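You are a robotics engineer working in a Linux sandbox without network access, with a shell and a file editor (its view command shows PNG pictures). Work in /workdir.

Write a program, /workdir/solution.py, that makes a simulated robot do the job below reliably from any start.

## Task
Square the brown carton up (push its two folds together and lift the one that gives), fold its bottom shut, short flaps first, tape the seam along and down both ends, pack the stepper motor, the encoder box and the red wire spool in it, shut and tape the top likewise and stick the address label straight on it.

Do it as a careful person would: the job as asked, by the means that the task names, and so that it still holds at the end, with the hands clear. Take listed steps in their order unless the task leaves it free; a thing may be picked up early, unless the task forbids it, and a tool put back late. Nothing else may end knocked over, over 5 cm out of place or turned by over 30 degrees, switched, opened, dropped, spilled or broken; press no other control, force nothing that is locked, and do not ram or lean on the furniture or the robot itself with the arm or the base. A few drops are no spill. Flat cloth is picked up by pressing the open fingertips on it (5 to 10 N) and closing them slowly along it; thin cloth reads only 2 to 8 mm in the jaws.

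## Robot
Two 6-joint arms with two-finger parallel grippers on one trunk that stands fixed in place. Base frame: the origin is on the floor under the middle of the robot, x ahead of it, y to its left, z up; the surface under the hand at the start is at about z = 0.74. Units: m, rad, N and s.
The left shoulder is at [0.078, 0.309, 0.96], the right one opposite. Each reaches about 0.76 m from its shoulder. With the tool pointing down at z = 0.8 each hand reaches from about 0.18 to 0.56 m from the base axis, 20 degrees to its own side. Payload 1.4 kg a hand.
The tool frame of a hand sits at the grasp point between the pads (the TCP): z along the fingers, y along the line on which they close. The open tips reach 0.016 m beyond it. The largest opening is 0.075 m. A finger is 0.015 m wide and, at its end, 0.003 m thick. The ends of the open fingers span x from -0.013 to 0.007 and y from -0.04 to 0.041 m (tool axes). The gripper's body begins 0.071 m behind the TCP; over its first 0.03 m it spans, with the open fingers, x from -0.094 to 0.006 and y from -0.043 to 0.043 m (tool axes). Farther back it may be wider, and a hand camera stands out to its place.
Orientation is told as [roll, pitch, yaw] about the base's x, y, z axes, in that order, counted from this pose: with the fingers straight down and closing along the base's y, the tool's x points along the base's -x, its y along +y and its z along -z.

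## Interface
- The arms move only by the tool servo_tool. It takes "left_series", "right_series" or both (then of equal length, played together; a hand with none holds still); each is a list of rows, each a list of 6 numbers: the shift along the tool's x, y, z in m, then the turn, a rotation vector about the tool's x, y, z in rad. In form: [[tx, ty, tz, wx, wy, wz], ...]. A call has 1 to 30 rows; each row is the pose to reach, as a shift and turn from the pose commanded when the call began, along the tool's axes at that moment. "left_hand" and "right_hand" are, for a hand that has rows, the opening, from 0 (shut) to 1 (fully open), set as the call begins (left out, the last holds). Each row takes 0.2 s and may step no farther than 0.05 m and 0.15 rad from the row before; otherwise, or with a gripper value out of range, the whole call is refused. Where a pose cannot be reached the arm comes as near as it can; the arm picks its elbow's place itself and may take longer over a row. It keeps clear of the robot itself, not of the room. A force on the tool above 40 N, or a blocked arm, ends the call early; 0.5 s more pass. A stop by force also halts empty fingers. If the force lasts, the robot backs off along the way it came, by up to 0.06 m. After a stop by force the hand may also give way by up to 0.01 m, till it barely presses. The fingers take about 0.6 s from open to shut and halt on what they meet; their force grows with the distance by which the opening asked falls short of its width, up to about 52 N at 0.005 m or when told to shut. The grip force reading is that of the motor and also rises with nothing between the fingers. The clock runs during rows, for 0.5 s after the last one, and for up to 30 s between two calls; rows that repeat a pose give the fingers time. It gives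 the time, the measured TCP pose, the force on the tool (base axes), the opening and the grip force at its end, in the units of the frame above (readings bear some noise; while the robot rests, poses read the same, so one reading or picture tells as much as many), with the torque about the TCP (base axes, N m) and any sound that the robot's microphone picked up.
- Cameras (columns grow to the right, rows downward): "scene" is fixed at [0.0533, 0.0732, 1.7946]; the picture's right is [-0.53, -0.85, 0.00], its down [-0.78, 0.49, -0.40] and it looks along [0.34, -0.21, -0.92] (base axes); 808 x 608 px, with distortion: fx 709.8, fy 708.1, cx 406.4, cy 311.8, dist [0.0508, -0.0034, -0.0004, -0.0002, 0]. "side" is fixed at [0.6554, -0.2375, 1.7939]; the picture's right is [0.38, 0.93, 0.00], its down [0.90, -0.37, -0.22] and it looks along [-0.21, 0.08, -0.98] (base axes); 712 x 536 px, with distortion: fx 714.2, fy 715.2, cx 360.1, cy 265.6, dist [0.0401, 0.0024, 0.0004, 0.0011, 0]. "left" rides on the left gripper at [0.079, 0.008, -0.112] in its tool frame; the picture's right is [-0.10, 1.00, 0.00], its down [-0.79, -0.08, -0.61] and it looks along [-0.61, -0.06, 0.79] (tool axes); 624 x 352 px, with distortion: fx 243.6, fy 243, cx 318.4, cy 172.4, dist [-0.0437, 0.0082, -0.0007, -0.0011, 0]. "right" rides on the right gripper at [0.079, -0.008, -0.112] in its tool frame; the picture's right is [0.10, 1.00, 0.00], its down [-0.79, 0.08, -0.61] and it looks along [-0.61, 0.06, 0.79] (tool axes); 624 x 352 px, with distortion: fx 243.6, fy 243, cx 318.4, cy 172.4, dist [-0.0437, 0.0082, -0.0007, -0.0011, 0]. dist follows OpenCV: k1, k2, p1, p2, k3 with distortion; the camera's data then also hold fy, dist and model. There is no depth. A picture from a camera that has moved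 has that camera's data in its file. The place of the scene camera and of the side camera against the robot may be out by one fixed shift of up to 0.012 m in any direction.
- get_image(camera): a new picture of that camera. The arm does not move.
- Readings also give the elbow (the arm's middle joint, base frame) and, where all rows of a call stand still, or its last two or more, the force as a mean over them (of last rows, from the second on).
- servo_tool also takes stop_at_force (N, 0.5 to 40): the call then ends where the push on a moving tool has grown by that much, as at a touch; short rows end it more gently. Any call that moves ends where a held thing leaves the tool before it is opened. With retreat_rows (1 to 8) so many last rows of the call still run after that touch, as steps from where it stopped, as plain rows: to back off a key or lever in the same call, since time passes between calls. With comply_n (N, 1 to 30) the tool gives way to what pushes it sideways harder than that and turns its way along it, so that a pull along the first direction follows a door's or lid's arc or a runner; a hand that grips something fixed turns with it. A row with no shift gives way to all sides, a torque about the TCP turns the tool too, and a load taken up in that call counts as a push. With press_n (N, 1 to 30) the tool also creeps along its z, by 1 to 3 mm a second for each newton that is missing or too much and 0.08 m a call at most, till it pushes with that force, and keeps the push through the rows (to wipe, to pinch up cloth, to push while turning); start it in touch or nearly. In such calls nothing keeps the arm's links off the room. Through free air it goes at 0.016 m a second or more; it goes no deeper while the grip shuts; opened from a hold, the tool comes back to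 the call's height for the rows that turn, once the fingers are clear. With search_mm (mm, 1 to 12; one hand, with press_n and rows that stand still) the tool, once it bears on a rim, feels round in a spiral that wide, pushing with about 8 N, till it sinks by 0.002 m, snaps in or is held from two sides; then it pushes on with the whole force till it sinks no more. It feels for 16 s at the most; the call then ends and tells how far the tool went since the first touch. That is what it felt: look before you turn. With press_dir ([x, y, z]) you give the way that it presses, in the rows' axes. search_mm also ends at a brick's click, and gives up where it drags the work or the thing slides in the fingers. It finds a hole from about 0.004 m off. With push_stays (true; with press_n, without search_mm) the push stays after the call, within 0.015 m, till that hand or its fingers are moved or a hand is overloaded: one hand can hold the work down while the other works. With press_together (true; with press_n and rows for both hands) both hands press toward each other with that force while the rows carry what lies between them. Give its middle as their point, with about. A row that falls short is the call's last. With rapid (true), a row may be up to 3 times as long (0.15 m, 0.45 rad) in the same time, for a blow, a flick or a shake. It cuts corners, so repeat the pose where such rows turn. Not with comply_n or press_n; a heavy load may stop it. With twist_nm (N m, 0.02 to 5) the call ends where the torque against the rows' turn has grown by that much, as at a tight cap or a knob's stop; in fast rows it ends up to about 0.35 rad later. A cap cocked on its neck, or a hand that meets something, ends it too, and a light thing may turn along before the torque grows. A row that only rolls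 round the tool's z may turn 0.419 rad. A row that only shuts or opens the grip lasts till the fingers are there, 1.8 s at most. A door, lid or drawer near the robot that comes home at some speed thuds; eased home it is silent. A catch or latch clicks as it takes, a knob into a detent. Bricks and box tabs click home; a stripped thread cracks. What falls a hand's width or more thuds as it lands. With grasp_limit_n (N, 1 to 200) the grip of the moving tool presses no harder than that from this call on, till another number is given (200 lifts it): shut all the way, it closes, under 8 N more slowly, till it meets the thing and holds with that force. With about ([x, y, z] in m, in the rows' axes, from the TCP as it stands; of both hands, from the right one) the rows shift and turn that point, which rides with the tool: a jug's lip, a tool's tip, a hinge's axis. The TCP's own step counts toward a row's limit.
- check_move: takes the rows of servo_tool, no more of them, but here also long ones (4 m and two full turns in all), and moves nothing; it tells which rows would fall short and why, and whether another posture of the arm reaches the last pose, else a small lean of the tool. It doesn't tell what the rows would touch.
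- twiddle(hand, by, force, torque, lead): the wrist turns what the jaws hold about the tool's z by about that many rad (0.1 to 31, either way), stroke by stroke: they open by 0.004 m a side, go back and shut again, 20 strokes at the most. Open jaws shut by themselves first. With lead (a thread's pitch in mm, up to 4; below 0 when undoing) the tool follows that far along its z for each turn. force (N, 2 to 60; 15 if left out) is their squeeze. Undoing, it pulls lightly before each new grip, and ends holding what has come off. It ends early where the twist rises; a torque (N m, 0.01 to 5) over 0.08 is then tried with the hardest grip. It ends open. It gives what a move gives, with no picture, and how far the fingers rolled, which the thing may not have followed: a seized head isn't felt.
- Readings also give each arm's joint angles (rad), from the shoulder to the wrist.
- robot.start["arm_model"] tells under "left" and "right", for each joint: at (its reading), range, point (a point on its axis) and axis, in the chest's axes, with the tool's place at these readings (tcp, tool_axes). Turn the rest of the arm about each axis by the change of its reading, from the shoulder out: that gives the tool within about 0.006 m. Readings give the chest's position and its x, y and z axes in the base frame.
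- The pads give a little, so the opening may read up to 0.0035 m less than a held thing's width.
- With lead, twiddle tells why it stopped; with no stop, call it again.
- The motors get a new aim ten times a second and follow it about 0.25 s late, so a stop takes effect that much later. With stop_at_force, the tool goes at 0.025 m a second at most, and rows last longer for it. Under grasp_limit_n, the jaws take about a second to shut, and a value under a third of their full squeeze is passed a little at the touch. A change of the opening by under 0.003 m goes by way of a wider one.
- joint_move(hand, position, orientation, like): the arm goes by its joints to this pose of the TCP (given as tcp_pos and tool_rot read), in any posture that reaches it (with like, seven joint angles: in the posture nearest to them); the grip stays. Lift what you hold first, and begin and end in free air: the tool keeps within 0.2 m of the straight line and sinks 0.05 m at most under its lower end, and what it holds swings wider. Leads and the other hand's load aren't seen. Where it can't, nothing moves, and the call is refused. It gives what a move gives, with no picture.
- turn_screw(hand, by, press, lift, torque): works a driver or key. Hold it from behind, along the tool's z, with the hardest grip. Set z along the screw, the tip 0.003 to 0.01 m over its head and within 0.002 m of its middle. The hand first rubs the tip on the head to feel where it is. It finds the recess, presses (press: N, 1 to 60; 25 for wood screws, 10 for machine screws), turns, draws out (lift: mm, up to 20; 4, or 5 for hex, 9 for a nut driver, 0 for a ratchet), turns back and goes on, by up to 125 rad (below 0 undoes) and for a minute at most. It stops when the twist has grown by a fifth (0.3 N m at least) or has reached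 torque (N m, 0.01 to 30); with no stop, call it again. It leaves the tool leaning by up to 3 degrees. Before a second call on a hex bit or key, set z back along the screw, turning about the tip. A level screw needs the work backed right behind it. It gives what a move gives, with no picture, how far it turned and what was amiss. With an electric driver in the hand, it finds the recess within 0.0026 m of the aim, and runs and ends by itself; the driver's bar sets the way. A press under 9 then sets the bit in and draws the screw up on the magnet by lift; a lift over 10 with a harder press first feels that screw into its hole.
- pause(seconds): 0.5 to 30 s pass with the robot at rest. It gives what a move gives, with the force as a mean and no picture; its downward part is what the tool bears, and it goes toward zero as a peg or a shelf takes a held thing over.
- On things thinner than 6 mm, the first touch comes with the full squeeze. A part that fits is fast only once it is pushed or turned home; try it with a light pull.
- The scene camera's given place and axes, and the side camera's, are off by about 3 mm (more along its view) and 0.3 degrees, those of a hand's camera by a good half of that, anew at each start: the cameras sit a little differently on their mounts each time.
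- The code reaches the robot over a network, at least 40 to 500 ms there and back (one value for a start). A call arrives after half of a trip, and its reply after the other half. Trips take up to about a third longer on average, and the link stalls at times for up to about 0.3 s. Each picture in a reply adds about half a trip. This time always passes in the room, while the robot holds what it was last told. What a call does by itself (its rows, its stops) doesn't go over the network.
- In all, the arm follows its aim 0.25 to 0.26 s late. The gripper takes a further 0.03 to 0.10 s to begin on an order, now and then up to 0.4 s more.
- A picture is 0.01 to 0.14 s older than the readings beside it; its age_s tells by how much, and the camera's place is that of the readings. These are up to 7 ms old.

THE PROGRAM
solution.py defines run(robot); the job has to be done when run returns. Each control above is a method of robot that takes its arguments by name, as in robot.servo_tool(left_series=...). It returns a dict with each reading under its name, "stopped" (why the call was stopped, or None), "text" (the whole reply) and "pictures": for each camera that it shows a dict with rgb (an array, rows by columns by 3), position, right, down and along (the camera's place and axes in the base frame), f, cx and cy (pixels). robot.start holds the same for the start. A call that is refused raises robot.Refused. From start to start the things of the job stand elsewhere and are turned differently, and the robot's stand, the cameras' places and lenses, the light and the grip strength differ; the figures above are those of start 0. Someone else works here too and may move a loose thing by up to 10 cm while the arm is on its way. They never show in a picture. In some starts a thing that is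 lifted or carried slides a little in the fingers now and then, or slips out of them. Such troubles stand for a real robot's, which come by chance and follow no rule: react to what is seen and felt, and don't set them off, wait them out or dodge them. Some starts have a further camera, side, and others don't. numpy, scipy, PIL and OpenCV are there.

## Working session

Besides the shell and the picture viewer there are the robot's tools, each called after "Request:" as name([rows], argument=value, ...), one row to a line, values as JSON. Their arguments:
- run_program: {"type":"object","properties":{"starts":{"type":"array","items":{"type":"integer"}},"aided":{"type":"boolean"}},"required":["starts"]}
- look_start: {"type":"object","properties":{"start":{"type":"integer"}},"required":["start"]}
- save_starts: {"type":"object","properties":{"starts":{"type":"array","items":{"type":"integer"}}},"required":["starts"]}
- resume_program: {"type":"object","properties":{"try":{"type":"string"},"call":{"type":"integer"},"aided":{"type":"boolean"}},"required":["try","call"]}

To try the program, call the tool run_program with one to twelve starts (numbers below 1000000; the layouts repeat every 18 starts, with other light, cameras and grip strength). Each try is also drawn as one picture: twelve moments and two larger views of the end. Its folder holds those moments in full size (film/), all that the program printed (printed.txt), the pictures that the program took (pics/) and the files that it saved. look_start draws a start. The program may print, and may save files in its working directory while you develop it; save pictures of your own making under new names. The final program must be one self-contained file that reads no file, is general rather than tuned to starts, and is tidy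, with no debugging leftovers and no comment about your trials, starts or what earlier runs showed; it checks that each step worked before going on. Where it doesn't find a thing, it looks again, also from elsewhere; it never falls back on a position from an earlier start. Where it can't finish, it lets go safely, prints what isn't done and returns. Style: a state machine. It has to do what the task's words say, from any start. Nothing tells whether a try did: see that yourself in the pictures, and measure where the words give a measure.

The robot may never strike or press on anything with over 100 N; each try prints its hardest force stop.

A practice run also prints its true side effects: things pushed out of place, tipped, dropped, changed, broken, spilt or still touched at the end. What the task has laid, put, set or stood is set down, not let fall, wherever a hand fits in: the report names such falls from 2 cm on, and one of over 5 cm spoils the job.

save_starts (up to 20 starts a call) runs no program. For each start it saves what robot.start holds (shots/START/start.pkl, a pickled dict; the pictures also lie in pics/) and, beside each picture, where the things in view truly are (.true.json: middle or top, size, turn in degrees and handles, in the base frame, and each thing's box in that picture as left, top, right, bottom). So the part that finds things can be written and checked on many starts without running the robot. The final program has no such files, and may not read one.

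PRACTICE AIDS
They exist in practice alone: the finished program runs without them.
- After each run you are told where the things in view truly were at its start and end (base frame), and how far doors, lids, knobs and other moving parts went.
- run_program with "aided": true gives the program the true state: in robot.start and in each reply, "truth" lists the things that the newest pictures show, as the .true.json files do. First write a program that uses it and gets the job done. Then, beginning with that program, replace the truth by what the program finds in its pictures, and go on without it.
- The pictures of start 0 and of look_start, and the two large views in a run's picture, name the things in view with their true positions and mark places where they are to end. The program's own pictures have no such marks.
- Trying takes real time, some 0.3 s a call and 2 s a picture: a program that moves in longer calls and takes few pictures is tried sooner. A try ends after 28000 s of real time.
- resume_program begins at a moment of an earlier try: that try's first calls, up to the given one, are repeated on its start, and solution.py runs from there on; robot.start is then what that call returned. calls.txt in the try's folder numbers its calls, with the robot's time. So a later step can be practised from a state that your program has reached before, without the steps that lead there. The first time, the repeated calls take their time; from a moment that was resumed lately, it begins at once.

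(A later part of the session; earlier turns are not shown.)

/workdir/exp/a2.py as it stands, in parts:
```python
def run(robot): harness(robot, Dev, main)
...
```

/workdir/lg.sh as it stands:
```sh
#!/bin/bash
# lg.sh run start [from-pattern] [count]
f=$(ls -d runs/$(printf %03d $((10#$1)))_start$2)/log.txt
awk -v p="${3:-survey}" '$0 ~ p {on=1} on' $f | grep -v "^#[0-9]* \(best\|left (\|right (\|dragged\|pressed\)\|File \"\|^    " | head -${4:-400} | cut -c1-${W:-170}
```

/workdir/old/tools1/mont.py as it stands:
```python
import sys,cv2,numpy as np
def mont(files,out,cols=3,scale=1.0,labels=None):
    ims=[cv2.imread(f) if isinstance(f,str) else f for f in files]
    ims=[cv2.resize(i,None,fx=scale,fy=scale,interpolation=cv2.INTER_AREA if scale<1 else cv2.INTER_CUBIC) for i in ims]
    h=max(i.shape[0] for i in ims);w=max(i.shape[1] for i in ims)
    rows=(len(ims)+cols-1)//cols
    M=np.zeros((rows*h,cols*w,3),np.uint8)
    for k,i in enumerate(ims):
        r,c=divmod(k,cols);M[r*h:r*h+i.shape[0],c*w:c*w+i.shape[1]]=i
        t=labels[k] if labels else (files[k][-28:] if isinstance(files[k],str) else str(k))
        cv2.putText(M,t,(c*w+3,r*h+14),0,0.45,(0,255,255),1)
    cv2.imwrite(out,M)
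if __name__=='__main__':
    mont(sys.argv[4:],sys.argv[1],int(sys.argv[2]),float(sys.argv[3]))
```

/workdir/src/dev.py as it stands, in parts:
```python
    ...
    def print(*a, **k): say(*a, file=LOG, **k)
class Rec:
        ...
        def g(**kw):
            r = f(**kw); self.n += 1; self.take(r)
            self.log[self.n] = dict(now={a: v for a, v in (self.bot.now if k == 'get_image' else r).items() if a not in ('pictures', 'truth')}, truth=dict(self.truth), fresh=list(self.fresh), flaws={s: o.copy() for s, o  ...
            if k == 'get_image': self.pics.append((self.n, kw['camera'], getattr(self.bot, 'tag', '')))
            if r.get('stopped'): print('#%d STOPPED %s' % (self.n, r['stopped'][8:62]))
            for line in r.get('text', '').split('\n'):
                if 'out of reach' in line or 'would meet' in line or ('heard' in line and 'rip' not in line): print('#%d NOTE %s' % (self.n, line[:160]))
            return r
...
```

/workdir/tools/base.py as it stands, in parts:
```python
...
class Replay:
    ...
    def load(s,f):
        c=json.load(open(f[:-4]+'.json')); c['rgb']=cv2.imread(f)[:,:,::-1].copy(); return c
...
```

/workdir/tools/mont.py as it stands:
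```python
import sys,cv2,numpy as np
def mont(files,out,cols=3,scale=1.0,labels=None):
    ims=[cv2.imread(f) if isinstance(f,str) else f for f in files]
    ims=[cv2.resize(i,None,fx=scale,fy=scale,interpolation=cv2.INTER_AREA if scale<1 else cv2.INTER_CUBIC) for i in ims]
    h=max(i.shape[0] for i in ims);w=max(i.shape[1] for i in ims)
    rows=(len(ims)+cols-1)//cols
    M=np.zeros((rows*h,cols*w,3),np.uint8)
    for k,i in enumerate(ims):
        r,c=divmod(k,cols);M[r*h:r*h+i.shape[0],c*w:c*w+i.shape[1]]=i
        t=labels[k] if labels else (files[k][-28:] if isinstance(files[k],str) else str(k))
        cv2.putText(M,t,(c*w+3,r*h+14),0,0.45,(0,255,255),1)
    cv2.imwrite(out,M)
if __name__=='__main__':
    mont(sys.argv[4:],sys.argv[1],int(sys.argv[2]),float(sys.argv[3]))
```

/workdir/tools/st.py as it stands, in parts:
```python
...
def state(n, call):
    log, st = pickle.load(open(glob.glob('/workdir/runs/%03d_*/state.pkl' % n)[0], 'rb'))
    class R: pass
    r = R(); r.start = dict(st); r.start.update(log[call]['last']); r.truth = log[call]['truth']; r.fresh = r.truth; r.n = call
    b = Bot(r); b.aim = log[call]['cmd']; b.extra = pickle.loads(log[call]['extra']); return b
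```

```bash
cd /workdir && f=runs/048_start10/log.txt; grep "^#4[3-5][0-9] " $f | sed 's/lb:9[01] //;s/fb:9[01] //;s/bb:9[01] //;s/rb:9[01] //' | cut -c1-160 | head -40; echo; grep "^#16[0-9] " runs/048_start5/log.txt | cut -c1-220
```

```text
#430 roll aim -156,-55 lean 86 at -152,3,-56 F -3,-1,-5 err 7,7,-3 |C497,-107,787 y-53 t90 bt:52 ft:49 lb:89 lt:88 rt:87 rw:90 
#433 held |l 419,-148,839 lag -47,63,-90 F -1,1,14 |r 553,-286,976 lag 13,0,34 F 2,-1,-4 |C497,-107,787 y-53 t90 bt:90 ft:90 lb:89 lt:90 rt:90 
#434 roll aim -120,-55 lean 86 at -123,-1,-54 F -6,0,-3 err 3,6,-1 rip|=
#435 roll aim -126,-35 lean 86 at -126,2,-42 F -9,-5,-6 err 4,5,-1 rip snap|=
#436 roll aim -126,-12 lean 86 at -125,3,-15 F -4,1,-8 err 3,6,0 rip|=
#437 roll aim -126,28 lean 86 at -127,-3,29 F 0,1,-5 err 7,5,-2 |=
#438 roll aim -103,28 lean 85 at -99,0,26 F -2,-3,-2 err 7,5,-3 |=
#439 roll aim -103,16 lean 84 at -101,1,13 F -3,-4,5 err 8,5,0 rip|=
#440 roll aim -70,16 lean 80 at -83,4,12 F -3,-1,4 err 5,5,1 rip|=
#440 beside (-100 68 -45) 0.963 0.098 0.254 |l 419,-148,839 lag -47,63,-90 F 0,0,15 |r 495,-207,1044 lag -20,3,-41 F 2,-2,4 |=
#443 beside |l 427,-55,838 lag -15,28,-74 F -2,1,17 |r 494,-207,1043 lag -20,3,-40 F 2,-1,6 |=
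#444 roll aim -20,16 lean 75 at -25,-2,16 F -3,-4,7 err 5,5,0 rip|=
#445 roll aim 20,16 lean 66 at 21,-1,16 F -2,1,5 err 4,6,0 rip|=
#446 roll aim 60,16 lean 55 at 57,3,15 F -3,3,5 err 2,7,0 rip|=
#447 roll aim 90,16 lean 46 at 86,3,16 F -2,2,4 err 1,7,0 rip|=
#448 roll aim 100,16 lean 42 at 102,-2,17 F 0,1,1 err 3,7,-1 rip|=
#449 roll aim 108,16 lean 36 at 119,-6,11 F 0,0,-1 err 3,6,-2 |=
#450 roll aim 112,14 lean 36 at 125,-7,5 F 2,-1,-4 err 4,7,-2 |=
#451 roll aim 116,12 lean 36 at 126,-3,-2 F 1,-3,-5 err 4,6,-3 |=
#452 roll aim 126,-12 lean 28 at 121,6,-10 F 6,1,-2 err 7,7,-2 rip|=
#453 roll aim 126,-26 lean 28 at 121,4,-22 F 5,2,-2 err 6,7,-2 rip|=
#454 roll aim 126,-41 lean 28 at 122,3,-39 F 6,1,-2 err 6,7,-2 rip|=
#455 roll aim 126,-55 lean 28 at 122,1,-54 F 6,2,1 err 6,7,-3 rip snap|=
#456 roll aim 126,-52 lean 42 at 122,-3,-56 F 0,3,-7 err 5,7,-2 |=
#457 NOTE heard: snap
#457 roll aim 126,-52 lean 52 at 122,-4,-51 F 6,-3,-7 err 7,6,-2 snap|=
#457 taped 17 2 1 |l 428,-55,839 lag -16,28,-75 F 2,0,15 |r 321,32,953 lag 10,-17,12 F -1,6,-7 |=
#458 roll aim -200,60 lean 80 at -199,1,56 F 5,3,-6 err 8,5,-3 |=

#161 fit carton share 0.85 err -7,-4,1 [-1 86 51 83 57]=
#164 roll aim -156,-55 lean 86 at -156,7,-58 F -4,-3,-2 err 1,-3,-7 |C369,-204,866 y-54 t90 bb:50 fb:51 lb:87 rb:87 rw:89 
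#167 STOPPED in row 4 (left hand): the arm was blocked (hand on som
#167 RECOVER |l 431,-162,939 lag 0,-1,0 F 0,1,1 |r 533,-285,1021 lag 0,0,0 F 0,0,-4 |C369,-205,866 y-54 t90 bb:72 fb:72 lb:88 rb:88 rw:89 
#168 gun () 1.000 14 |l 413,-140,971 lag 8,-9,30 F -2,6,-4 |r 517,-296,1073 lag 1,0,8 F 1,0,-5 |C368,-204,866 y-54 t90 bb:51 fb:52 lb:87 rb:87 rw:89 
```

```bash
cd /workdir && f=runs/048_start10/log.txt; grep "fit carton" $f | cut -c1-110 | sed -n '1,40p' | awk '{k=substr($1,2)+0; if ((k>125&&k<260)||(k>420&&k<540)) print}'; cat > tools/gunpos.py <<'E'
import sys,pickle
exec(open('/workdir/tools/base.py').read()) if False else None
import numpy as np
s=pickle.load(open('/workdir/runs/%s_start%s/state.pkl'%(sys.argv[1],sys.argv[2]),'rb'))
for n in map(int,sys.argv[3:]):
    T=s['log'][n]['truth']; fr=s['log'][n]['fresh']
    c=T['brown carton']; g=T['red tape gun']; ins=T['inside']
    y=np.radians(c['yaw']+180); ex=np.array([np.cos(y),np.sin(y),0]); ey=np.array([-np.sin(y),np.cos(y),0])
    o=np.array(ins.get('centre') or ins.get('top')); d=np.array(g['centre'])-o
    print(n,'gun in carton: %.0f %.0f %.0f'%(1e3*d@ex,1e3*d@ey,1e3*d[2]),{k:v for k,v in g.items() if k not in('box','name','size','centre')},'inside' in fr)
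E
python3 tools/gunpos.py 048 10 152 158 161 162 165 166 168 245 250 440 445
```

```text
#128 fit carton share 0.95 err 5,-4,0 [-1 87 52 90 51]=
#138 fit carton share 0.93 err 5,-3,1 [-2 88 51 87 54]=
#149 fit carton share 0.81 err 3,-4,0 [-2 88 50 86 55]=
#182 fit carton share 0.95 err 4,-4,0 [-1 87 51 86 50]C367,-214,866 y-49 t90 bb:52 fb:50 lb:87 rb:87 
#224 fit carton share 0.86 err 4,-1,0 [ 1 85 54 87 49]=
#235 fit carton share 0.80 err 3,-1,1 [ 1 85 54 88 49]=
#427 fit carton share 0.94 err 2,-4,0 [-1 86 50 84 52]=
#461 fit carton share 0.79 err 1,-3,0 [-1 87 49 84 52]=
#494 fit carton share 0.79 err 1,-3,0 [-1 87 49 84 53]=
#535 fit carton share 0.89 err 3,-3,0 [-1 88 91 90 90]C497,-107,787 y-53 t90 bb:90 bt:90 ft:90 lb:89 lt:90 rb:
152 gun in carton: -195 -5 87 {'yaw': 9.0, 'tilt': 96, 'foot_top_z': [0.834, 1.152], 'handles': [[0.529, -0.291, 1.085]]} True
158 gun in carton: -168 -1 133 {'yaw': 0.0, 'tilt': 96, 'foot_top_z': [0.879, 1.199], 'handles': [[0.508, -0.27, 1.131]]} True
161 gun in carton: -137 -6 166 {'yaw': -3.0, 'tilt': 97, 'foot_top_z': [0.91, 1.234], 'handles': [[0.49, -0.242, 1.162]]} True
162 gun in carton: -106 -5 169 {'yaw': -24.0, 'tilt': 97, 'foot_top_z': [0.909, 1.241], 'handles': [[0.464, -0.211, 1.162]]} True
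165 gun in carton: -105 -8 169 {'yaw': -22.0, 'tilt': 97, 'foot_top_z': [0.909, 1.24], 'handles': [[0.463, -0.209, 1.162]]} True
166 gun in carton: -34 -8 170 {'yaw': -31.0, 'tilt': 96, 'foot_top_z': [0.909, 1.243], 'handles': [[0.415, -0.146, 1.159]]} True
168 gun in carton: 101 1 163 {'yaw': -43.0, 'tilt': 95, 'foot_top_z': [0.907, 1.23], 'handles': [[0.311, -0.024, 1.132]]} True
245 gun in carton: -161 2 170 {'yaw': -24.0, 'tilt': 92, 'foot_top_z': [0.917, 1.236], 'handles': [[0.524, -0.268, 1.168]]} True
250 gun in carton: -99 3 169 {'yaw': -38.0, 'tilt': 92, 'foot_top_z': [0.91, 1.24], 'handles': [[0.472, -0.214, 1.162]]} True
440 gun in carton: -100 8 247 {'yaw': -52.0, 'tilt': 90, 'foot_top_z': [0.832, 1.158], 'handles': [[0.463, -0.213, 1.083]]} True
445 gun in carton: 37 5 248 {'yaw': -52.0, 'tilt': 91, 'foot_top_z': [0.83, 1.162], 'handles': [[0.372, -0.085, 1.073]]} True
```

```bash
cd /workdir && cat > tools/gunslip.py <<'E'
import sys,pickle,glob,numpy as np
from scipy.spatial.transform import Rotation
RD=np.diag([-1,1,-1.])
for d in sorted(sum([glob.glob('/workdir/runs/%s_start*'%r) for r in sys.argv[1:]],[])):
    s=pickle.load(open(d+'/state.pkl','rb')); out=[]; last=None
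    for n,e in sorted(s['log'].items()):
        w=e['now']
        if not .015<w['right_finger_gap']<.028 or w['right_grip_force']<10 or 'red tape gun' not in e['fresh']: last=None; continue
        g=e['truth']['red tape gun']; R=Rotation.from_euler('xyz',w['right_tool_rot']).as_matrix()@RD
        h=R.T@(np.array(g['handles'][0])-w['right_tcp_pos']); c=R.T@(np.array(g['centre'])-w['right_tcp_pos']); v=c-h
        a=np.degrees(np.arctan2(v[2],v[0]))
        if last is None or abs(a-last)>2: out.append('%s#%d %.0f(z%.0f h%.0f,%.0f)'%('| ' if last is None else '',n,a,100*g['centre'][2],1e3*h[0],1e3*h[2])); last=a
    print(d[14:],' '.join(out)[:900])
E
python3 tools/gunslip.py 044 046 048
```

```text
044_start10 | #142 21(z77 h-30,-18)
044_start3 | #145 18(z77 h-26,-19) #149 22(z113 h-26,-24) #185 18(z94 h-29,-17)
044_start8 
046_start3 | #159 18(z77 h-27,-18) #163 22(z113 h-28,-24) #198 18(z94 h-29,-18)
046_start5 | #159 20(z77 h-22,-13)
048_start10 | #146 21(z77 h-32,-17) #150 27(z112 h-28,-23) | #232 21(z77 h-30,-19) | #424 21(z77 h-31,-20) #526 25(z80 h-26,-20) | #568 175(z77 h33,-11)
048_start3 | #178 18(z77 h-24,-18) #182 25(z113 h-24,-24) #213 21(z94 h-25,-18) | #237 18(z77 h-25,-19) #241 22(z109 h-25,-25) #274 20(z79 h-25,-18)
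048_start5 | #158 18(z77 h-23,-10) | #189 24(z77 h-22,-15) | #219 25(z77 h-25,-15) | #249 25(z77 h-25,-13)
```

```bash
cd /workdir && cat > tools/gunslip.py <<'E'
import sys,pickle,glob,re,numpy as np
for d in sorted(sum([glob.glob('/workdir/runs/%s_start*'%r) for r in sys.argv[1:]],[])):
    s=pickle.load(open(d+'/state.pkl','rb')); out=[]
    for l in open(d+'/log.txt'):
        m=re.match(r'#(\d+) roll aim (-156,-55|-126,-12|20,16|126,-26)',l)
        if m:
            T=s['log'][int(m[1])]['truth']; c=T['brown carton']; g=T['red tape gun']; o=np.array(T['inside'].get('centre') or T['inside'].get('top'))
            y=np.radians(c['yaw']+180); ey=np.array([-np.sin(y),np.cos(y),0]); ey*=np.sign(-ey[0])
            gy,hy=(np.array(g['centre'])-o)@ey,(np.array(g['handles'][0])-o)@ey
            out.append(('| #%s '%m[1] if m[2][:4]=='-156' else '')+'t%d y%.0f/%.0f'%(g['tilt'],1e3*gy,1e3*(gy+(gy-hy)*1.6)))
        if ' taped ' in l: out.append('['+' '.join(l.split()[2:5])+']')
    print(d[14:],' '.join(out).replace('| ','\n    '))
E
python3 tools/gunslip.py 044 046 048
```

```text
044_start10 
    #148 t91 y-2/-5 t91 y1/-2 t91 y1/-1 t92 y6/3 [10 0 1]
044_start3 
    #151 t91 y2/2 t90 y3/4 t91 y2/-0 t92 y5/3 [9 0 1]
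044_start8 
046_start3 
    #165 t90 y3/2 t90 y3/3 t91 y4/2 t91 y3/5 [12 1 1]
046_start5 
    #165 t90 y1/2 t89 y3/5 t90 y4/5 t90 y-1/1 [15 0 1]
048_start10 
    #152 t96 y-5/-19 t96 y-1/-16 t96 y-3/-19 t93 y1/-12 [3 1 1] 
    #184 t96 y-1/-16 t96 y-0/-14 t96 y-1/-14 t93 y-1/-11 [2 0 1] 
    #238 t91 y-1/-6 t92 y1/-4 t91 y2/-1 t92 y8/6 [13 0 1] 
    #430 t90 y9/9 t91 y8/8 t91 y5/5 t91 y10/11 [17 2 1] 
    #463 t91 y6/4 t90 y6/5 t91 y3/1 t91 y11/10 [16 2 1] 
    #496 t91 y6/3 t91 y7/5 t91 y7/5 t92 y11/10 [18 2 1]
048_start3 
    #184 t93 y0/-8 t93 y3/-4 t94 y5/-5 t93 y7/-6 [13 0 1] 
    #243 t90 y5/3 t91 y10/9 t91 y9/8 t91 y-23/25 [13 0 1]
048_start5 
    #164 t87 y6/14 
    #194 t99 y-12/-35 
    #224 t100 y-12/-37 
    #254 t100 y-14/-40
```

```bash
cd /workdir && python3 - <<'E'
import pickle,numpy as np
np.set_printoptions(precision=1,suppress=True,linewidth=200)
for st,ns in ((5,(150,156,157,158,159,160,163,164,187,188,189,190,191,194)),(10,(144,145,146,147,150,152,231,232,233,238))):
    s=pickle.load(open('runs/048_start%d/state.pkl'%st,'rb'))
    for n in ns:
        e=s['log'][n]; w=e['now']; g=e['truth']['red tape gun']
        print(st,n,'rpy',np.degrees(w['right_tool_rot']),'q',np.degrees(w['right_joint angles'])[[0,1,3,4,5,6]],'gap %.0f F%.0f'%(1e3*w['right_finger_gap'],w['right_grip_force']),'fl',np.degrees(e['flaws']['right'][:6]),'gun z%.0f y%d t%d'%(1e3*g['centre'][2],g['yaw'],g['tilt']),'' if 'red tape gun' in e['fresh'] else 'stale')
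E
grep "^#15[0-9] \|^#18[0-9] " runs/048_start5/log.txt | cut -d'|' -f1 | cut -c1-100
```

```text
5 150 rpy [ -35.8   60.8 -159.5] q [-36.3   5.3 125.4  63.8  24.1  92.3] gap 0 F41 fl [-0.6  0.3  0.2  2.2 -0.4 -0.1] gun z769 y10 t0 stale
5 156 rpy [   4.4   18.9 -154.9] q [-44.6  55.4  78.8  34.8  73.9 112.6] gap 75 F0 fl [-0.6  0.1  0.3  2.1 -0.5 -0.1] gun z769 y10 t0 
5 157 rpy [   4.5   18.7 -154.9] q [-44.6  55.3  78.8  34.8  74.1 112.6] gap 38 F0 fl [-0.6  0.1  0.3  2.1 -0.5 -0.1] gun z769 y14 t0 
5 158 rpy [   5.2   19.2 -155. ] q [-44.7  55.3  79.   33.7  74.  112.9] gap 22 F60 fl [-0.6  0.1  0.3  2.1 -0.5 -0.1] gun z769 y23 t1 
5 159 rpy [   7.1   18.  -154.7] q [-44.9  45.5  86.7  34.8  75.7 112.5] gap 22 F60 fl [-0.6  0.1  0.3  2.1 -0.5 -0.1] gun z807 y23 t3 
5 160 rpy [   6.9   17.7 -154.6] q [-44.7  45.6  86.8  34.8  75.9 112.6] gap 22 F60 fl [-0.6  0.1  0.3  2.1 -0.5 -0.1] gun z805 y23 t3 
5 163 rpy [-19.4 -68.1  54.8] q [-12.1   9.   97.6  11.8  47.5 -27.7] gap 22 F60 fl [-0.5  0.2  0.3  2.1 -0.5 -0.1] gun z1001 y-89 t87 
5 164 rpy [-19.4 -67.9  54.8] q [-10.1   5.7 103.7   8.5  49.4 -26.7] gap 22 F60 fl [-0.5  0.2  0.3  2.1 -0.5 -0.1] gun z991 y-91 t87 
5 187 rpy [   6.6   24.7 -151.9] q [-45.7  60.1  72.8  33.1  68.5 110.3] gap 75 F0 fl [-0.6  0.2  0.3  2.1 -0.4 -0.1] gun z769 y25 t0 
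5 188 rpy [   6.9   24.7 -151.4] q [-45.7  60.3  72.4  33.1  68.4 109.9] gap 38 F0 fl [-0.6  0.2  0.3  2.1 -0.4 -0.1] gun z769 y25 t0 
5 189 rpy [   6.9   24.8 -151.4] q [-45.8  60.3  72.4  33.1  68.4 109.9] gap 22 F60 fl [-0.6  0.2  0.3  2.1 -0.4 -0.1] gun z769 y26 t0 
5 190 rpy [  10.    23.2 -151. ] q [-46.1  49.6  83.1  30.8  70.7 109.8] gap 22 F60 fl [-0.6  0.2  0.3  2.1 -0.4 -0.1] gun z802 y25 t5 
5 191 rpy [  10.    23.2 -151. ] q [-46.2  49.7  83.1  30.8  70.7 109.7] gap 22 F60 fl [-0.6  0.2  0.3  2.1 -0.4 -0.1] gun z802 y25 t5 
5 194 rpy [-32.8 -71.9  68. ] q [-10.7   4.8 104.2   1.8  47.3 -24.5] gap 22 F60 fl [-0.6  0.2  0.3  2.1 -0.4 -0.1] gun z1018 y-1 t99 
10 144 rpy [  -2.    21.2 -157.6] q [-44.3  46.   99.   28.2  69.8 114.1] gap 75 F0 fl [ 0.4 -0.1 -0.6 -0.3  1.1 -2. ] gun z769 y10 t0 
10 145 rpy [  -2.4   21.  -157.8] q [-44.3  46.1  99.   28.5  69.8 114.2] gap 38 F1 fl [ 0.4 -0.1 -0.6 -0.3  1.1 -2. ] gun z769 y14 t0 
10 146 rpy [  -1.4   20.9 -157.6] q [-44.4  46.1  98.7  28.   70.2 114.2] gap 22 F58 fl [ 0.4 -0.1 -0.6 -0.3  1.1 -2. ] gun z769 y24 t0 
10 147 rpy [   1.5   19.6 -156.6] q [-44.5  35.9 104.6  30.4  72.5 113.7] gap 22 F58 fl [ 0.4 -0.1 -0.6 -0.3  1.1 -2. ] gun z809 y24 t4 
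10 150 rpy [ 14.  -67.6  21.2] q [-14.9  -1.8  81.6  42.7  43.6 -19. ] gap 22 F58 fl [ 0.4 -0.1 -0.6 -0.3  1.1 -2. ] gun z1125 y58 t95 
10 152 rpy [ -0.5 -69.3  40. ] q [-11.5   9.5 101.3  10.1  43.4 -23.7] gap 22 F58 fl [ 0.4 -0.1 -0.6 -0.3  1.1 -2. ] gun z993 y9 t96 
10 231 rpy [  -2.    21.  -155.7] q [-42.7  51.7  88.2  33.5  69.9 113.8] gap 38 F0 fl [ 0.3 -0.1 -0.5 -0.4  1.1 -2. ] gun z769 y24 t0 
10 232 rpy [  -2.1   20.9 -156.1] q [-42.7  51.7  88.1  33.6  70.  114.2] gap 22 F58 fl [ 0.3 -0.1 -0.5 -0.4  1.1 -2. ] gun z769 y26 t0 
10 233 rpy [   1.2   20.2 -155.1] q [-42.9  41.5  95.5  34.   71.8 113.8] gap 22 F58 fl [ 0.3 -0.1 -0.5 -0.4  1.1 -2. ] gun z809 y26 t3 
10 238 rpy [ -0.5 -69.9  45.2] q [-11.9  15.7  93.1  14.8  38.4 -27.6] gap 22 F58 fl [ 0.3 -0.1 -0.5 -0.4  1.1 -2. ] gun z990 y-23 t91 
#150 fit carton share 0.97 err -6,-2,1 [-1 87 51 84 51]=
#152 fit tape gun share 0.96 err -6,-8,1 
#152 gun () 1.000 12 
#158 gripped 0.022 0,-4,1 
#181 fit carton share 0.92 err -5,-3,0 [ 0 84 53 86 53]=
#183 fit tape gun share 0.77 err -10,-7,0 
#183 gun () 1.000 0 
#189 gripped 0.022 2,0,-1 
```

```bash
cd /workdir && python3 - <<'E'
import pickle,glob,subprocess
out=[]
for st,ns in ((10,(280,537)),(3,(225,289))):
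    r='runs/048_start%d'%st; s=pickle.load(open(r+'/state.pkl','rb')); f=[x for x in sorted(glob.glob(r+'/pics/*.png'),key=lambda p:int(p.split('/')[-1].split('_')[0])) if '/000' not in x]
    out+=[f[i] for i,p in enumerate(s['pics']) if p[0] in ns]
subprocess.run(['python3','tools/mont.py','v/a.png','2','0.8']+out)
E
W=200 ./lg.sh 48 10 "== #537" 40 | sed 's/|C.*//' | cut -c1-230
```

```text
== #537 t=1079 take_label
#540 fit label feeder share 1.00 err 1,2,0 
#540 label (0 75 89) (180 75 89) 1.000 |l 555,168,856 lag -3,1,-5 F -12,2,-2 
#545 pinched |l 546,147,820 lag -2,0,-11 F -3,0,1 
== #546 t=1100 stick_label
#546 lay (-52 57 89) 1.000 1.000 |l 515,146,888 lag -1,1,1 F 1,-1,-3 |=
#548 label {'centre': [0.453, -0.121, 0.876], 'yaw': -143.0, 'tilt': 40, 'foot_top_z': [0.847, 0.906]} |l 440,-103,900 lag -3,-1,-2 F 0,1,2 
#548 rub (75 19 0) 1.000 |l 440,-103,900 lag -3,-1,-2 F 0,1,2 |=
#550 label {'centre': [0.45, -0.118, 0.845], 'yaw': -143.0, 'tilt': 6, 'foot_top_z': [0.834, 0.856]} |l 432,-93,851 lag -4,4,-10 F 2,-2,1 |r 489,-164,893 lag -2,2,-2 F -3,-1,-1 |=
#551 label {'centre': [0.45, -0.118, 0.845], 'yaw': -143.0, 'tilt': 8, 'foot_top_z': [0.834, 0.856]} |l 432,-93,851 lag -5,4,-10 F 1,-1,1 |r 463,-137,839 lag -10,-4,-16 F 0,0,5 
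#553 label {'centre': [0.448, -0.116, 0.836], 'yaw': -143.0, 'tilt': 4, 'foot_top_z': [0.834, 0.838]} |l 386,-35,902 lag 0,1,-1 F 3,-3,-3 |r 463,-137,839 lag -10,-4,-16 F -1,-1,5 
#555 label {'centre': [0.432, -0.091, 0.835], 'yaw': -139.0, 'tilt': 0, 'foot_top_z': [0.834, 0.835]} |r 473,-144,858 lag -1,1,-2 F -5,0,-1 
#556 label {'centre': [0.402, -0.044, 0.835], 'yaw': -130.0, 'tilt': 0, 'foot_top_z': [0.834, 0.835]} |r 486,-132,858 lag 0,0,-2 F -2,1,-1 
#557 label {'centre': [0.374, -0.016, 0.835], 'yaw': -129.0, 'tilt': 0, 'foot_top_z': [0.834, 0.835]} |r 459,-153,859 lag -1,-1,-3 F -8,-2,-1 
== #558 t=1134 tidy
#560 fit tape gun share 0.64 err 2,-4,1 
#562 fit tape gun share 0.91 err 7,-2,1 
#562 take right tape gun (25 4 0) (10 4 0) 0.945 |r 477,-541,886 lag -1,-1,-1 F -12,7,-3 
#568 gripped 0.022 -1,2,0 |r 479,-555,747 lag 0,0,-2 F 2,-2,1 
#573 put 0.022 9,-4,3 |r 456,-543,750 lag 1,3,-4 F -2,1,2 
== #575 t=1154 tidy
#577 fit tape gun share 0.74 err 6,-1,1 
== #578 t=1158 None
== #578 t=1158 end
real 2158 s, sim 1158
```

View /workdir/v/a.png

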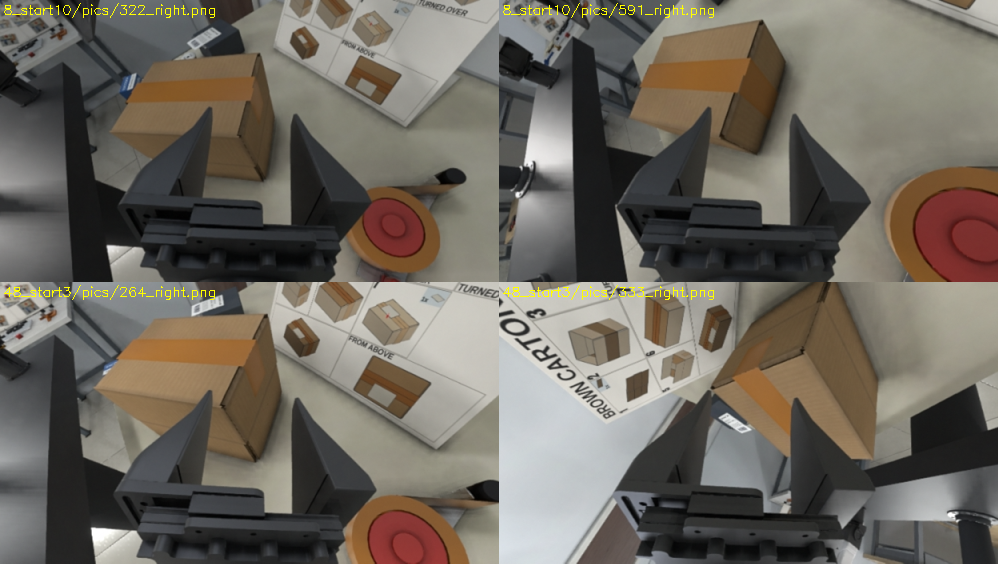

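```bash
cd /workdir && grep -h " held " runs/04[468]_start*/log.txt | cut -d'|' -f1,2 | cut -c1-70 | tr '\n' ';'; python3 - <<'E'
import pickle,numpy as np
np.set_printoptions(precision=1,suppress=True,linewidth=200)
for r,ns in (('048_start5',(165,166,167,196,197)),('046_start5',(166,167,168))):
    s=pickle.load(open('runs/%s/state.pkl'%r,'rb'))
    for n in ns:
        e=s['log'][n]; w=e['now']; T=e['truth']
        print(r,n,'tcp',1e3*np.array(w['left_tcp_pos']),'q',np.degrees(w['left_joint angles'])[[0,1,3,4,5,6]],'F',np.array(w['left_force']),'gap %.0f g%.0f'%(1e3*w['left_finger_gap'],w['left_grip_force']),T['front bottom flap']['now'],T['back bottom flap']['now'])
print(pickle.load(open('runs/048_start5/state.pkl','rb'))['log'][167]['now']['text'][:400])
E
grep -n "def loaded" -A14 src/kin.py; echo; W=210 ./lg.sh 48 3 "#2[2-9] " 9; W=210 ./lg.sh 48 3 "#10[89] " 12
```

```text
#30 STOPPED in row 5 (right hand): the held thing left the tool; t;make_room: a move ended early: stopped in row 5 (right hand): the held;#151 held |l 421,-146,916 lag -43,54,-94 F 1,0,16 ;#180 STOPPED in row 3 (right hand): the held thing left the tool; t;return_gun: a move ended early: stopped in row 3 (right hand): the hel;#154 held |l 416,-139,911 lag -39,53,-88 F 0,0,16 ;#168 held |l 420,-140,912 lag -41,51,-90 F 2,-1,16 ;#168 held |l 418,-142,914 lag -40,53,-92 F -1,0,14 ;#155 held |l 420,-147,917 lag -44,55,-94 F -1,0,15 ;#187 held |l 420,-153,916 lag -41,54,-95 F 1,1,15 ;#241 held |l 425,-158,917 lag -44,57,-96 F 3,-3,16 ;#433 held |l 419,-148,839 lag -47,63,-90 F -1,1,14 ;#466 held |l 414,-139,839 lag -43,56,-90 F -3,4,20 ;#499 held |l 414,-141,839 lag -43,57,-91 F -3,3,18 ;#30 STOPPED in row 14 (left hand): the held thing left the tool; t;make_room: a move ended early: stopped in row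 14 (left hand): the held;fold_far: the near flap is not held flat;#187 held |l 419,-143,911 lag -41,53,-89 F 2,-2,14 ;#246 held |l 415,-137,912 lag -37,48,-90 F 2,-2,16 ;048_start5 165 tcp [ 421.6 -143.1 1008.8] q [50.6 35.4 62.1 34.7 88.1 -4.9] F [ 1.9 -2.8  0.9] gap 75 g0 51.8 50.4
048_start5 166 tcp [ 419.4 -144.7  942. ] q [50.9 35.8 76.4 20.2 88.2 -4.6] F [ 3.  -3.1  8.8] gap 75 g1 82.1 81.8
048_start5 167 tcp [ 427.4 -156.5  957.1] q [50.9 35.4 76.7 15.6 88.  -4.4] F [0.  0.9 1.3] gap 45 g1 72.2 72.2
048_start5 196 tcp [ 411.2 -135.2  935.2] q [50.8 35.6 76.4 23.8 87.8 -4.9] F [ 3.4 -4.6 12.1] gap 74 g0 90.0 89.7
048_start5 197 tcp [ 418.3 -147.8  952.3] q [51.  34.6 77.1 18.9 87.6 -4.5] F [-1.9  1.2  2.2] gap 46 g0 75.2 76.8
046_start5 166 tcp [ 423.9 -143.  1010.5] q [50.6 36.  60.7 35.7 89.1 -3.7] F [-5.8  8.  -3.5] gap 75 g0 51.7 50.6
046_start5 167 tcp [ 418.8 -139.1  941.3] q [50.8 35.8 75.8 22.3 89.4 -3.2] F [-6.1  5.5  7.6] gap 75 g0 81.9 82.4
046_start5 168 tcp [ 416.8 -137.3  932.1] q [50.8 36.  77.1 21.5 89.  -3.3] F [-1.3  0.4 14.5] gap 45 g1 90.3 90.3
t: 404.2
left_tcp_pos: [0.4274, -0.1565, 0.9571]
left_tool_rot: [0.065, -0.913, -1.016]
left_force: [0.0, 0.9, 1.3]
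left_torque: [-0.06, -0.07, 0.0]
left_finger_gap: 0.0451
left_grip_force: 0.8
left_joint angles: [0.888, 0.618, 0.0, 1.339, 0.272, 1.536, -0.077]
left_elbow: [0.1672, 0.1682, 1.1731]
right_tcp_pos: [0.5259, -0.2895, 1.036]
right_tool_rot: [-0.108, -1.126, 0.733]
right_force: [0.2, 0.
204:    def loaded(self, T, force, point=(0, 0, 0.016)):
205-        """The aim with which the soft arm stays at T while these points of the hand exert these forces."""
206-        q = self.solve(T)[0]
207-        here = apply(self.pose(q), point)
208-        torque = V(*[np.sum((apply(self.pose(q + d), point) - here) * force) for d in 1e-4 * np.eye(6)]) / 1e-4
209-        return self.pose(q + torque / self.STIFFNESS)

#22 fit red wire spool share 0.98 err -3,2,0 
#22 take left red wire spool (0 0 94) (0 0 0) 0.742 |l 335,80,831 lag 1,1,1 F 7,-6,-1 |C387,-95,742 y-64 t0 
#28 gripped 0.051 0,0,0 |l 340,105,752 lag 0,0,-1 F 0,1,1 |=
#30 STOPPED in row 14 (left hand): the held thing left the tool; t
make_room: a move ended early: stopped in row 14 (left hand): the held thing left the tool; the commanded pose is now the measured one
#30 RECOVER |l 282,60,811 lag 0,0,0 F -3,1,0 |=
== #33 t=70 make_room
== #33 t=70 align
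#37 fit flat carton share 0.83 err -2,2,1 
```

```bash
cd /workdir && W=190 ./lg.sh 48 3 "== #309" 42 | sed 's/[lrfb]b:[0-9]* //g'; grep -n "TRUNK" src/plan.py src/kin.py src/find.py | head -3; sed -n 1,75p src/plan.py
```

```text
== #309 t=654 flare
#313 fit carton share 0.84 err -3,0,0 [ 1  2 -1  2  3]=
#316 flared |l 427,-17,854 lag -12,32,-27 F -2,-3,3 |r 431,-310,846 lag -5,-12,-14 F 0,2,4 |C512,-154,787 y-89 t90 lt:-51 rt:-74 rw:89 
#321 fit carton share 0.86 err -2,0,0 [  0 -27   0 -38   3]C512,-150,787 y-88 t90 lt:-24 rt:-36 rw:89 
== #321 t=679 pack
#324 fit stepper motor share 0.78 err 2,10,-3 
#324 take right stepper motor (87 48 0) (81 48 0) 0.729 |r 403,140,845 lag 3,3,-1 F -2,-2,1 |C512,-150,787 y-88 t90 lt:-24 
#330 gripped 0.042 2,0,0 |r 445,202,759 lag 2,-1,-2 F -3,-1,0 |=
#335 put 0.042 2,1,-2 |r 429,-61,764 lag 8,6,7 F 1,0,-1 |C512,-150,787 y-88 t90 lt:-24 rw:89 
== #337 t=713 pack
#339 fit encoder box share 0.55 err 2,9,0 
#339 take right encoder box (-4 24 180) (-78 24 180) 0.364 |r 265,148,845 lag 0,1,-2 F -4,-8,0 |C512,-150,787 y-88 t90 lt:-24 
#340 NOTE right hand out of reach, approached as far as the arm can: row 9 (row 9: the arm would meet the robot's body; short by 0.009 m and 0.0 rad)
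pack: a move ended early: out of reach
#340 RECOVER |r 289,200,832 lag -1,6,-11 F 0,-2,2 |C512,-150,787 y-88 t90 lt:-24 
== #344 t=731 pack
#348 fit carton share 0.84 err -2,1,0 [  0 -27  -1 -38   3]C512,-150,787 y-88 t90 lt:-24 rt:-36 rw:89 
#351 fit encoder box share 0.75 err 3,11,1 
#351 take right encoder box (-4 24 180) (-77 24 180) 0.322 |r 273,171,854 lag -1,1,-3 F 1,2,2 |C512,-150,787 y-88 t90 lt:-24 
#352 NOTE right hand out of reach, approached as far as the arm can: row 8 (row 8: the arm would meet the robot's body; short by 0.008 m and 0.087 rad)
pack: a move ended early: out of reach
#352 RECOVER |r 290,203,832 lag -2,4,-12 F -1,-6,1 |C512,-150,787 y-88 t90 lt:-24 
TOO MUCH TROUBLE
== #356 t=759 end
real 1388 s, sim 759
src/plan.py:18:TRUNK = [box(frame([0, 0, .8]), .14, .43, .075), box(frame([-.02, 0, 1.3]), .06, .06, .6)]


# The hand as balls in the tool frame: x, y, z, radius, and the share of the opening by which the ball moves along y.
FINGER = [(-.004, .013, .003), (.004, .013, .003), (.003, -.002, .004), (-.016, -.002, .004), (0, -.022, .007),
          (-.03, -.02, .006), (-.004, -.045, .011), (-.03, -.045, .011), (-.06, -.045, .008), (-.085, -.052, .008)]
HAND = np.array([(x, s * r, z, r, s / 2) for x, z, r in FINGER for s in (-1, 1)]
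                + [(x, y, -.071, .014, 0) for x in (-.083, -.045, -.005) for y in (-.032, 0, .032)]
                + [(-.044, 0, z, .032, 0) for z in (-.1, -.135, -.166)]
                + [(x, 0, -.071 - .55 * x, .008, 0) for x in (.013, .027, .041, .055)] + [(.085, 0, -.117, .022, 0)])
LINK_RADII = V(.036, .036, .04, .035, .035, .035, .04)
NO_LOAD = np.zeros((0, 4))


def box(T, *half):
    return inv(T), V(*half)


TRUNK = [box(frame([0, 0, .8]), .14, .43, .075), box(frame([-.02, 0, 1.3]), .06, .06, .6)]
TABLE_TOP = box(frame([.6, -.2, TABLE - .05]), .5, 1, .05)


def distances(points, boxes):
    """From each point to the nearest obstacle: a box, or a set of balls."""
    least = np.full(points.shape[:-1], 1.0)
    for where, size in boxes:
        if len(size) == 3:
            d = np.abs(apply(where, points)) - size
            least = np.minimum(least, np.linalg.norm(np.maximum(d, 0), axis=-1) + np.minimum(d.max(-1), 0))
        else:
            least = np.minimum(least, (cdist(points.reshape(-1, 3), where) - size).min(1).reshape(least.shape))
    return least


def orientations(yaws, tilts, rolls):
    return np.array([tilted(rad(y), rad(t), rad(r)) for y in yaws for t in tilts for r in rolls])


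ANY_WAY = orientations(range(-180, 180, 15), range(10, 81, 10), range(-180, 180, 20))


class Limb:
    """An arm with its hand at some opening and what that carries, as balls."""

    def __init__(self, arm, opening=0.0, load=NO_LOAD):
        self.arm = arm
        self.local = np.r_[HAND[:, :3] + np.outer(HAND[:, 4] * opening, EY), load[:, :3]]
        self.radii = np.r_[HAND[:, 3], load[:, 3], LINK_RADII]
        # The farther a ball lies from the fingertips, the more room it should keep.
        self.room = np.full(len(self.radii), 0.02)
        self.room[:len(HAND)] = np.clip(0.25 * np.hypot(HAND[:, 0], HAND[:, 2] - .016) - 0.002, 0.003, 0.02)
        self.tips = np.r_[HAND[:, 2] > -.01, np.ones(len(load)), 0 * LINK_RADII] > 0

    def balls(self, q):
        poses, (_, _, hinge, wrist) = self.arm.pose(q), self.arm.joints(q)
        hand = np.einsum('nij,mj->nmi', poses[:, :3, :3], self.local) + poses[:, None, :3, 3]
        out = np.stack([np.cos(q[:, 0]), np.sin(q[:, 0]), 0 * q[:, 0]], -1)
        motor, fore = (out * np.sin(a)[:, None] + EZ * np.cos(a)[:, None] for a in (q[:, 1:4].sum(1) - math.pi / 2, q[:, 1] + q[:, 2]))
        links = [wrist + .03 * motor, wrist + .06 * motor] + [hinge - d * fore for d in (0, .06, .12, .18, .24)]
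        return np.concatenate([hand, np.stack(links, 1)], 1)

    def body(self, q):
        """The arm in this posture as an obstacle."""
        return self.balls(q[None])[0], self.radii

    def clearance(self, q, boxes):
        return distances(self.balls(q), boxes) - self.radii

    def rate(self, poses, boxes, touching=True):
        """Joint angles and a mark for each pose: 1 is ample room in the joints and round the hand, 0 is none."""
        q, room = self.arm.solve(np.reshape(poses, (-1, 4, 4)))
        mark = np.minimum(room / 0.3, 1)
        ok = mark > -0.5
        if ok.any() and boxes:
            free = self.clearance(q[ok], boxes) / self.room
            mark[ok] = np.minimum(mark[ok], free[:, ~self.tips if touching else slice(None)].min(1))
```

```bash
cd /workdir && grep -A32 "== #9[0-9] t=[0-9]* fold_short" runs/048_start3/log.txt | sed 's/C[0-9,-]* y-[0-9]* t90//; s/ F [-0-9,]*//g' | cut -c1-150; grep -h "^#[0-9]* \(flat\|out\|left on\|claw\) " runs/048_start{5,10}/log.txt | sed 's/C[0-9,-]* y-[0-9]* t[0-9]*//; s/ F [-0-9,]*//g' | cut -c1-130
```

```text
== #94 t=182 fold_short
#94 left (-72 59 0) 0.700 |l 373,-12,1009 lag -1,-1,1 |r 348,-286,1006 lag -1,0,1 |=
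#94 right (67 59 0) 0.700 |l 373,-12,1009 lag -1,-1,1 |r 348,-286,1006 lag -1,0,1 |=
#98 short |l 414,-92,877 lag -5,20,-16 |r 423,-229,873 lag -7,-13,-11 | lb:128 rb:140 rw:87 
#103 fit carton share 0.80 err 1,1,1 [-2 70 -2 70  0] lb:66 rb:73 rw:87 
== #103 t=207 fold_long
#103 pins (-80 61 0)0.82 (83 61 14)0.36 (83 62 89)0.41 0.958 |l 340,-25,1010 lag 0,1,1 |r 328,-310,1044 lag -3,1,-1 |=
#106 pinned |l 445,-65,901 lag -35,31,-72 |r 358,-238,914 lag -22,-11,-30 | lb:118 rb:115 rw:87 
#110 claw |l 448,-65,900 lag -38,30,-71 |r 401,-232,920 lag 11,-22,-44 | bt:4 fb:66 lb:118 rb:105 rw:87 
#112 left on |l 385,-130,930 lag -7,14,-32 |r 403,-233,919 lag 9,-21,-44 | fb:66 ft:-2 lb:88 rb:106 rw:89 
#114 out |l 379,-125,917 lag -2,9,-19 |r 454,-328,951 lag 1,-2,-2 | fb:36 lb:82 rb:88 rw:92 
#115 flat |l 383,-132,911 lag -22,37,-64 |r 454,-328,951 lag 1,-2,-3 | fb:35 ft:-4 lb:82 rb:88 rw:92 
== #115 t=234 fold_far
#117 fit carton share 0.71 err -7,4,1 [-2 90 -8 90 90] bt:2 fb:35 ft:-4 lb:82 rb:88 rw:92 
fold_far: the near flap is not held flat
#117 RECOVER |l 383,-132,911 lag -22,37,-64 |r 342,-267,1027 lag -1,1,0 |=
== #120 t=248 fold_long
#124 fit carton share 0.68 err -3,0,1 [ 3 90 -7 90 90] fb:35 lb:82 rb:88 rw:92 
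#124 fit carton share 0.68 err -3,0,1 [ 3 90 -7 90 90]=
#128 fit carton share 0.72 err -2,2,1 [ 2 90 -6 90 90]=
#128 carry (-99 77 -150) 0.73 (70 72 12) 0.90 |l 404,7,1086 lag 0,1,3 |r 391,-251,1092 lag 0,1,1 |=
#132 squeezed |l 464,-59,870 lag -4,-10,-3 |r 454,-283,865 lag -3,12,6 | fb:35 lb:82 rb:88 rw:92 
#133 carried 0,1,-2 |l 433,-44,869 lag -5,-6,-3 |r 427,-269,865 lag -5,13,6 | fb:35 lb:82 rb:88 rw:92 
#134 released |l 430,-7,860 lag 2,1,4 |r 427,-300,865 lag 0,-1,-1 | fb:35 lb:82 rb:88 rw:92 
== #134 t=282 fold_long
#138 fit carton share 0.78 err 0,1,1 [ 2 90 -3 90 90]=
#138 pins (-83 61 0)0.75 (80 61 14)0.46 (80 62 89)0.51 0.888 |l 373,-13,1008 lag 0,-1,2 |r 345,-308,1044 lag -1,0,-1 |=
#141 pinned |l 465,-67,898 lag -31,29,-70 |r 367,-233,913 lag -23,-9,-31 | fb:35 lb:118 rb:115 rw:92 
#145 claw |l 468,-66,898 lag -33,28,-70 |r 416,-236,920 lag 6,-16,-45 | fb:70 lb:118 rb:106 rw:92 
#147 left on |l 408,-131,934 lag -12,15,-35 |r 418,-236,920 lag 4,-16,-45 | fb:71 lb:87 rb:106 rw:92 
#149 out |l 408,-131,933 lag -12,15,-35 |r 446,-320,961 lag 0,-2,-1 | fb:71 lb:87 rb:89 rw:92 
#150 flat |l 407,-129,913 lag -26,34,-65 |r 446,-320,962 lag 0,-2,-2 | fb:90 lb:90 rb:90 rw:92 
== #150 t=316 fold_far
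#114 claw |l 465,-67,901 lag -37,31,-73 |r 412,-234,917 lag 12,-19,-43 | bt:4 fb:68 lb:117 rb:107 rw:90 
#116 left on |l 406,-133,937 lag -13,17,-38 |r 413,-234,917 lag 11,-19,-42 | fb:69 lb:88 rb:107 rw:90 
#118 out |l 405,-133,935 lag -12,17,-37 |r 456,-327,957 lag 3,2,-3 | fb:70 lb:88 rb:88 rw:90 
#119 flat |l 407,-131,916 lag -29,36,-69 |r 456,-328,957 lag 3,3,-3 | bt:2 fb:90 lb:90 rb:90 rw:90 
#113 claw |l 464,-70,901 lag -37,33,-74 |r 418,-234,921 lag 8,-21,-47 | bt:5 fb:68 lb:118 rb:106 rw:88 
#115 left on |l 406,-137,936 lag -12,19,-37 |r 418,-234,921 lag 8,-21,-46 | fb:72 lb:89 rb:106 rw:88 
#117 out |l 405,-137,935 lag -12,19,-37 |r 473,-331,948 lag 1,-3,-1 | fb:73 lb:89 rb:88 rw:88 
#118 flat |l 406,-136,918 lag -28,39,-72 |r 473,-330,948 lag 1,-3,-1 | fb:90 lb:90 rb:90 rw:88 
#391 claw |l 460,-68,826 lag -38,35,-72 |r 415,-231,843 lag 8,-22,-43 | bt:68 fb:90 lb:89 lt:113 rb:89 rt:103 rw:90 
#393 left on |l 408,-137,863 lag -18,23,-41 |r 415,-231,843 lag 8,-22,-44 | bb:90 bt:70 lb:89 lt:88 rb:89 rt:103 rw:90 
#395 out |l 408,-137,863 lag -18,22,-40 |r 437,-315,896 lag 0,-1,-1 | bb:90 bt:71 fb:90 lb:89 lt:88 rt:88 rw:90 
#396 flat |l 411,-135,840 lag -38,44,-68 |r 437,-315,897 lag -1,-1,-2 | bb:90 bt:90 fb:90 lb:89 lt:90 rt:90 rw:90 
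```

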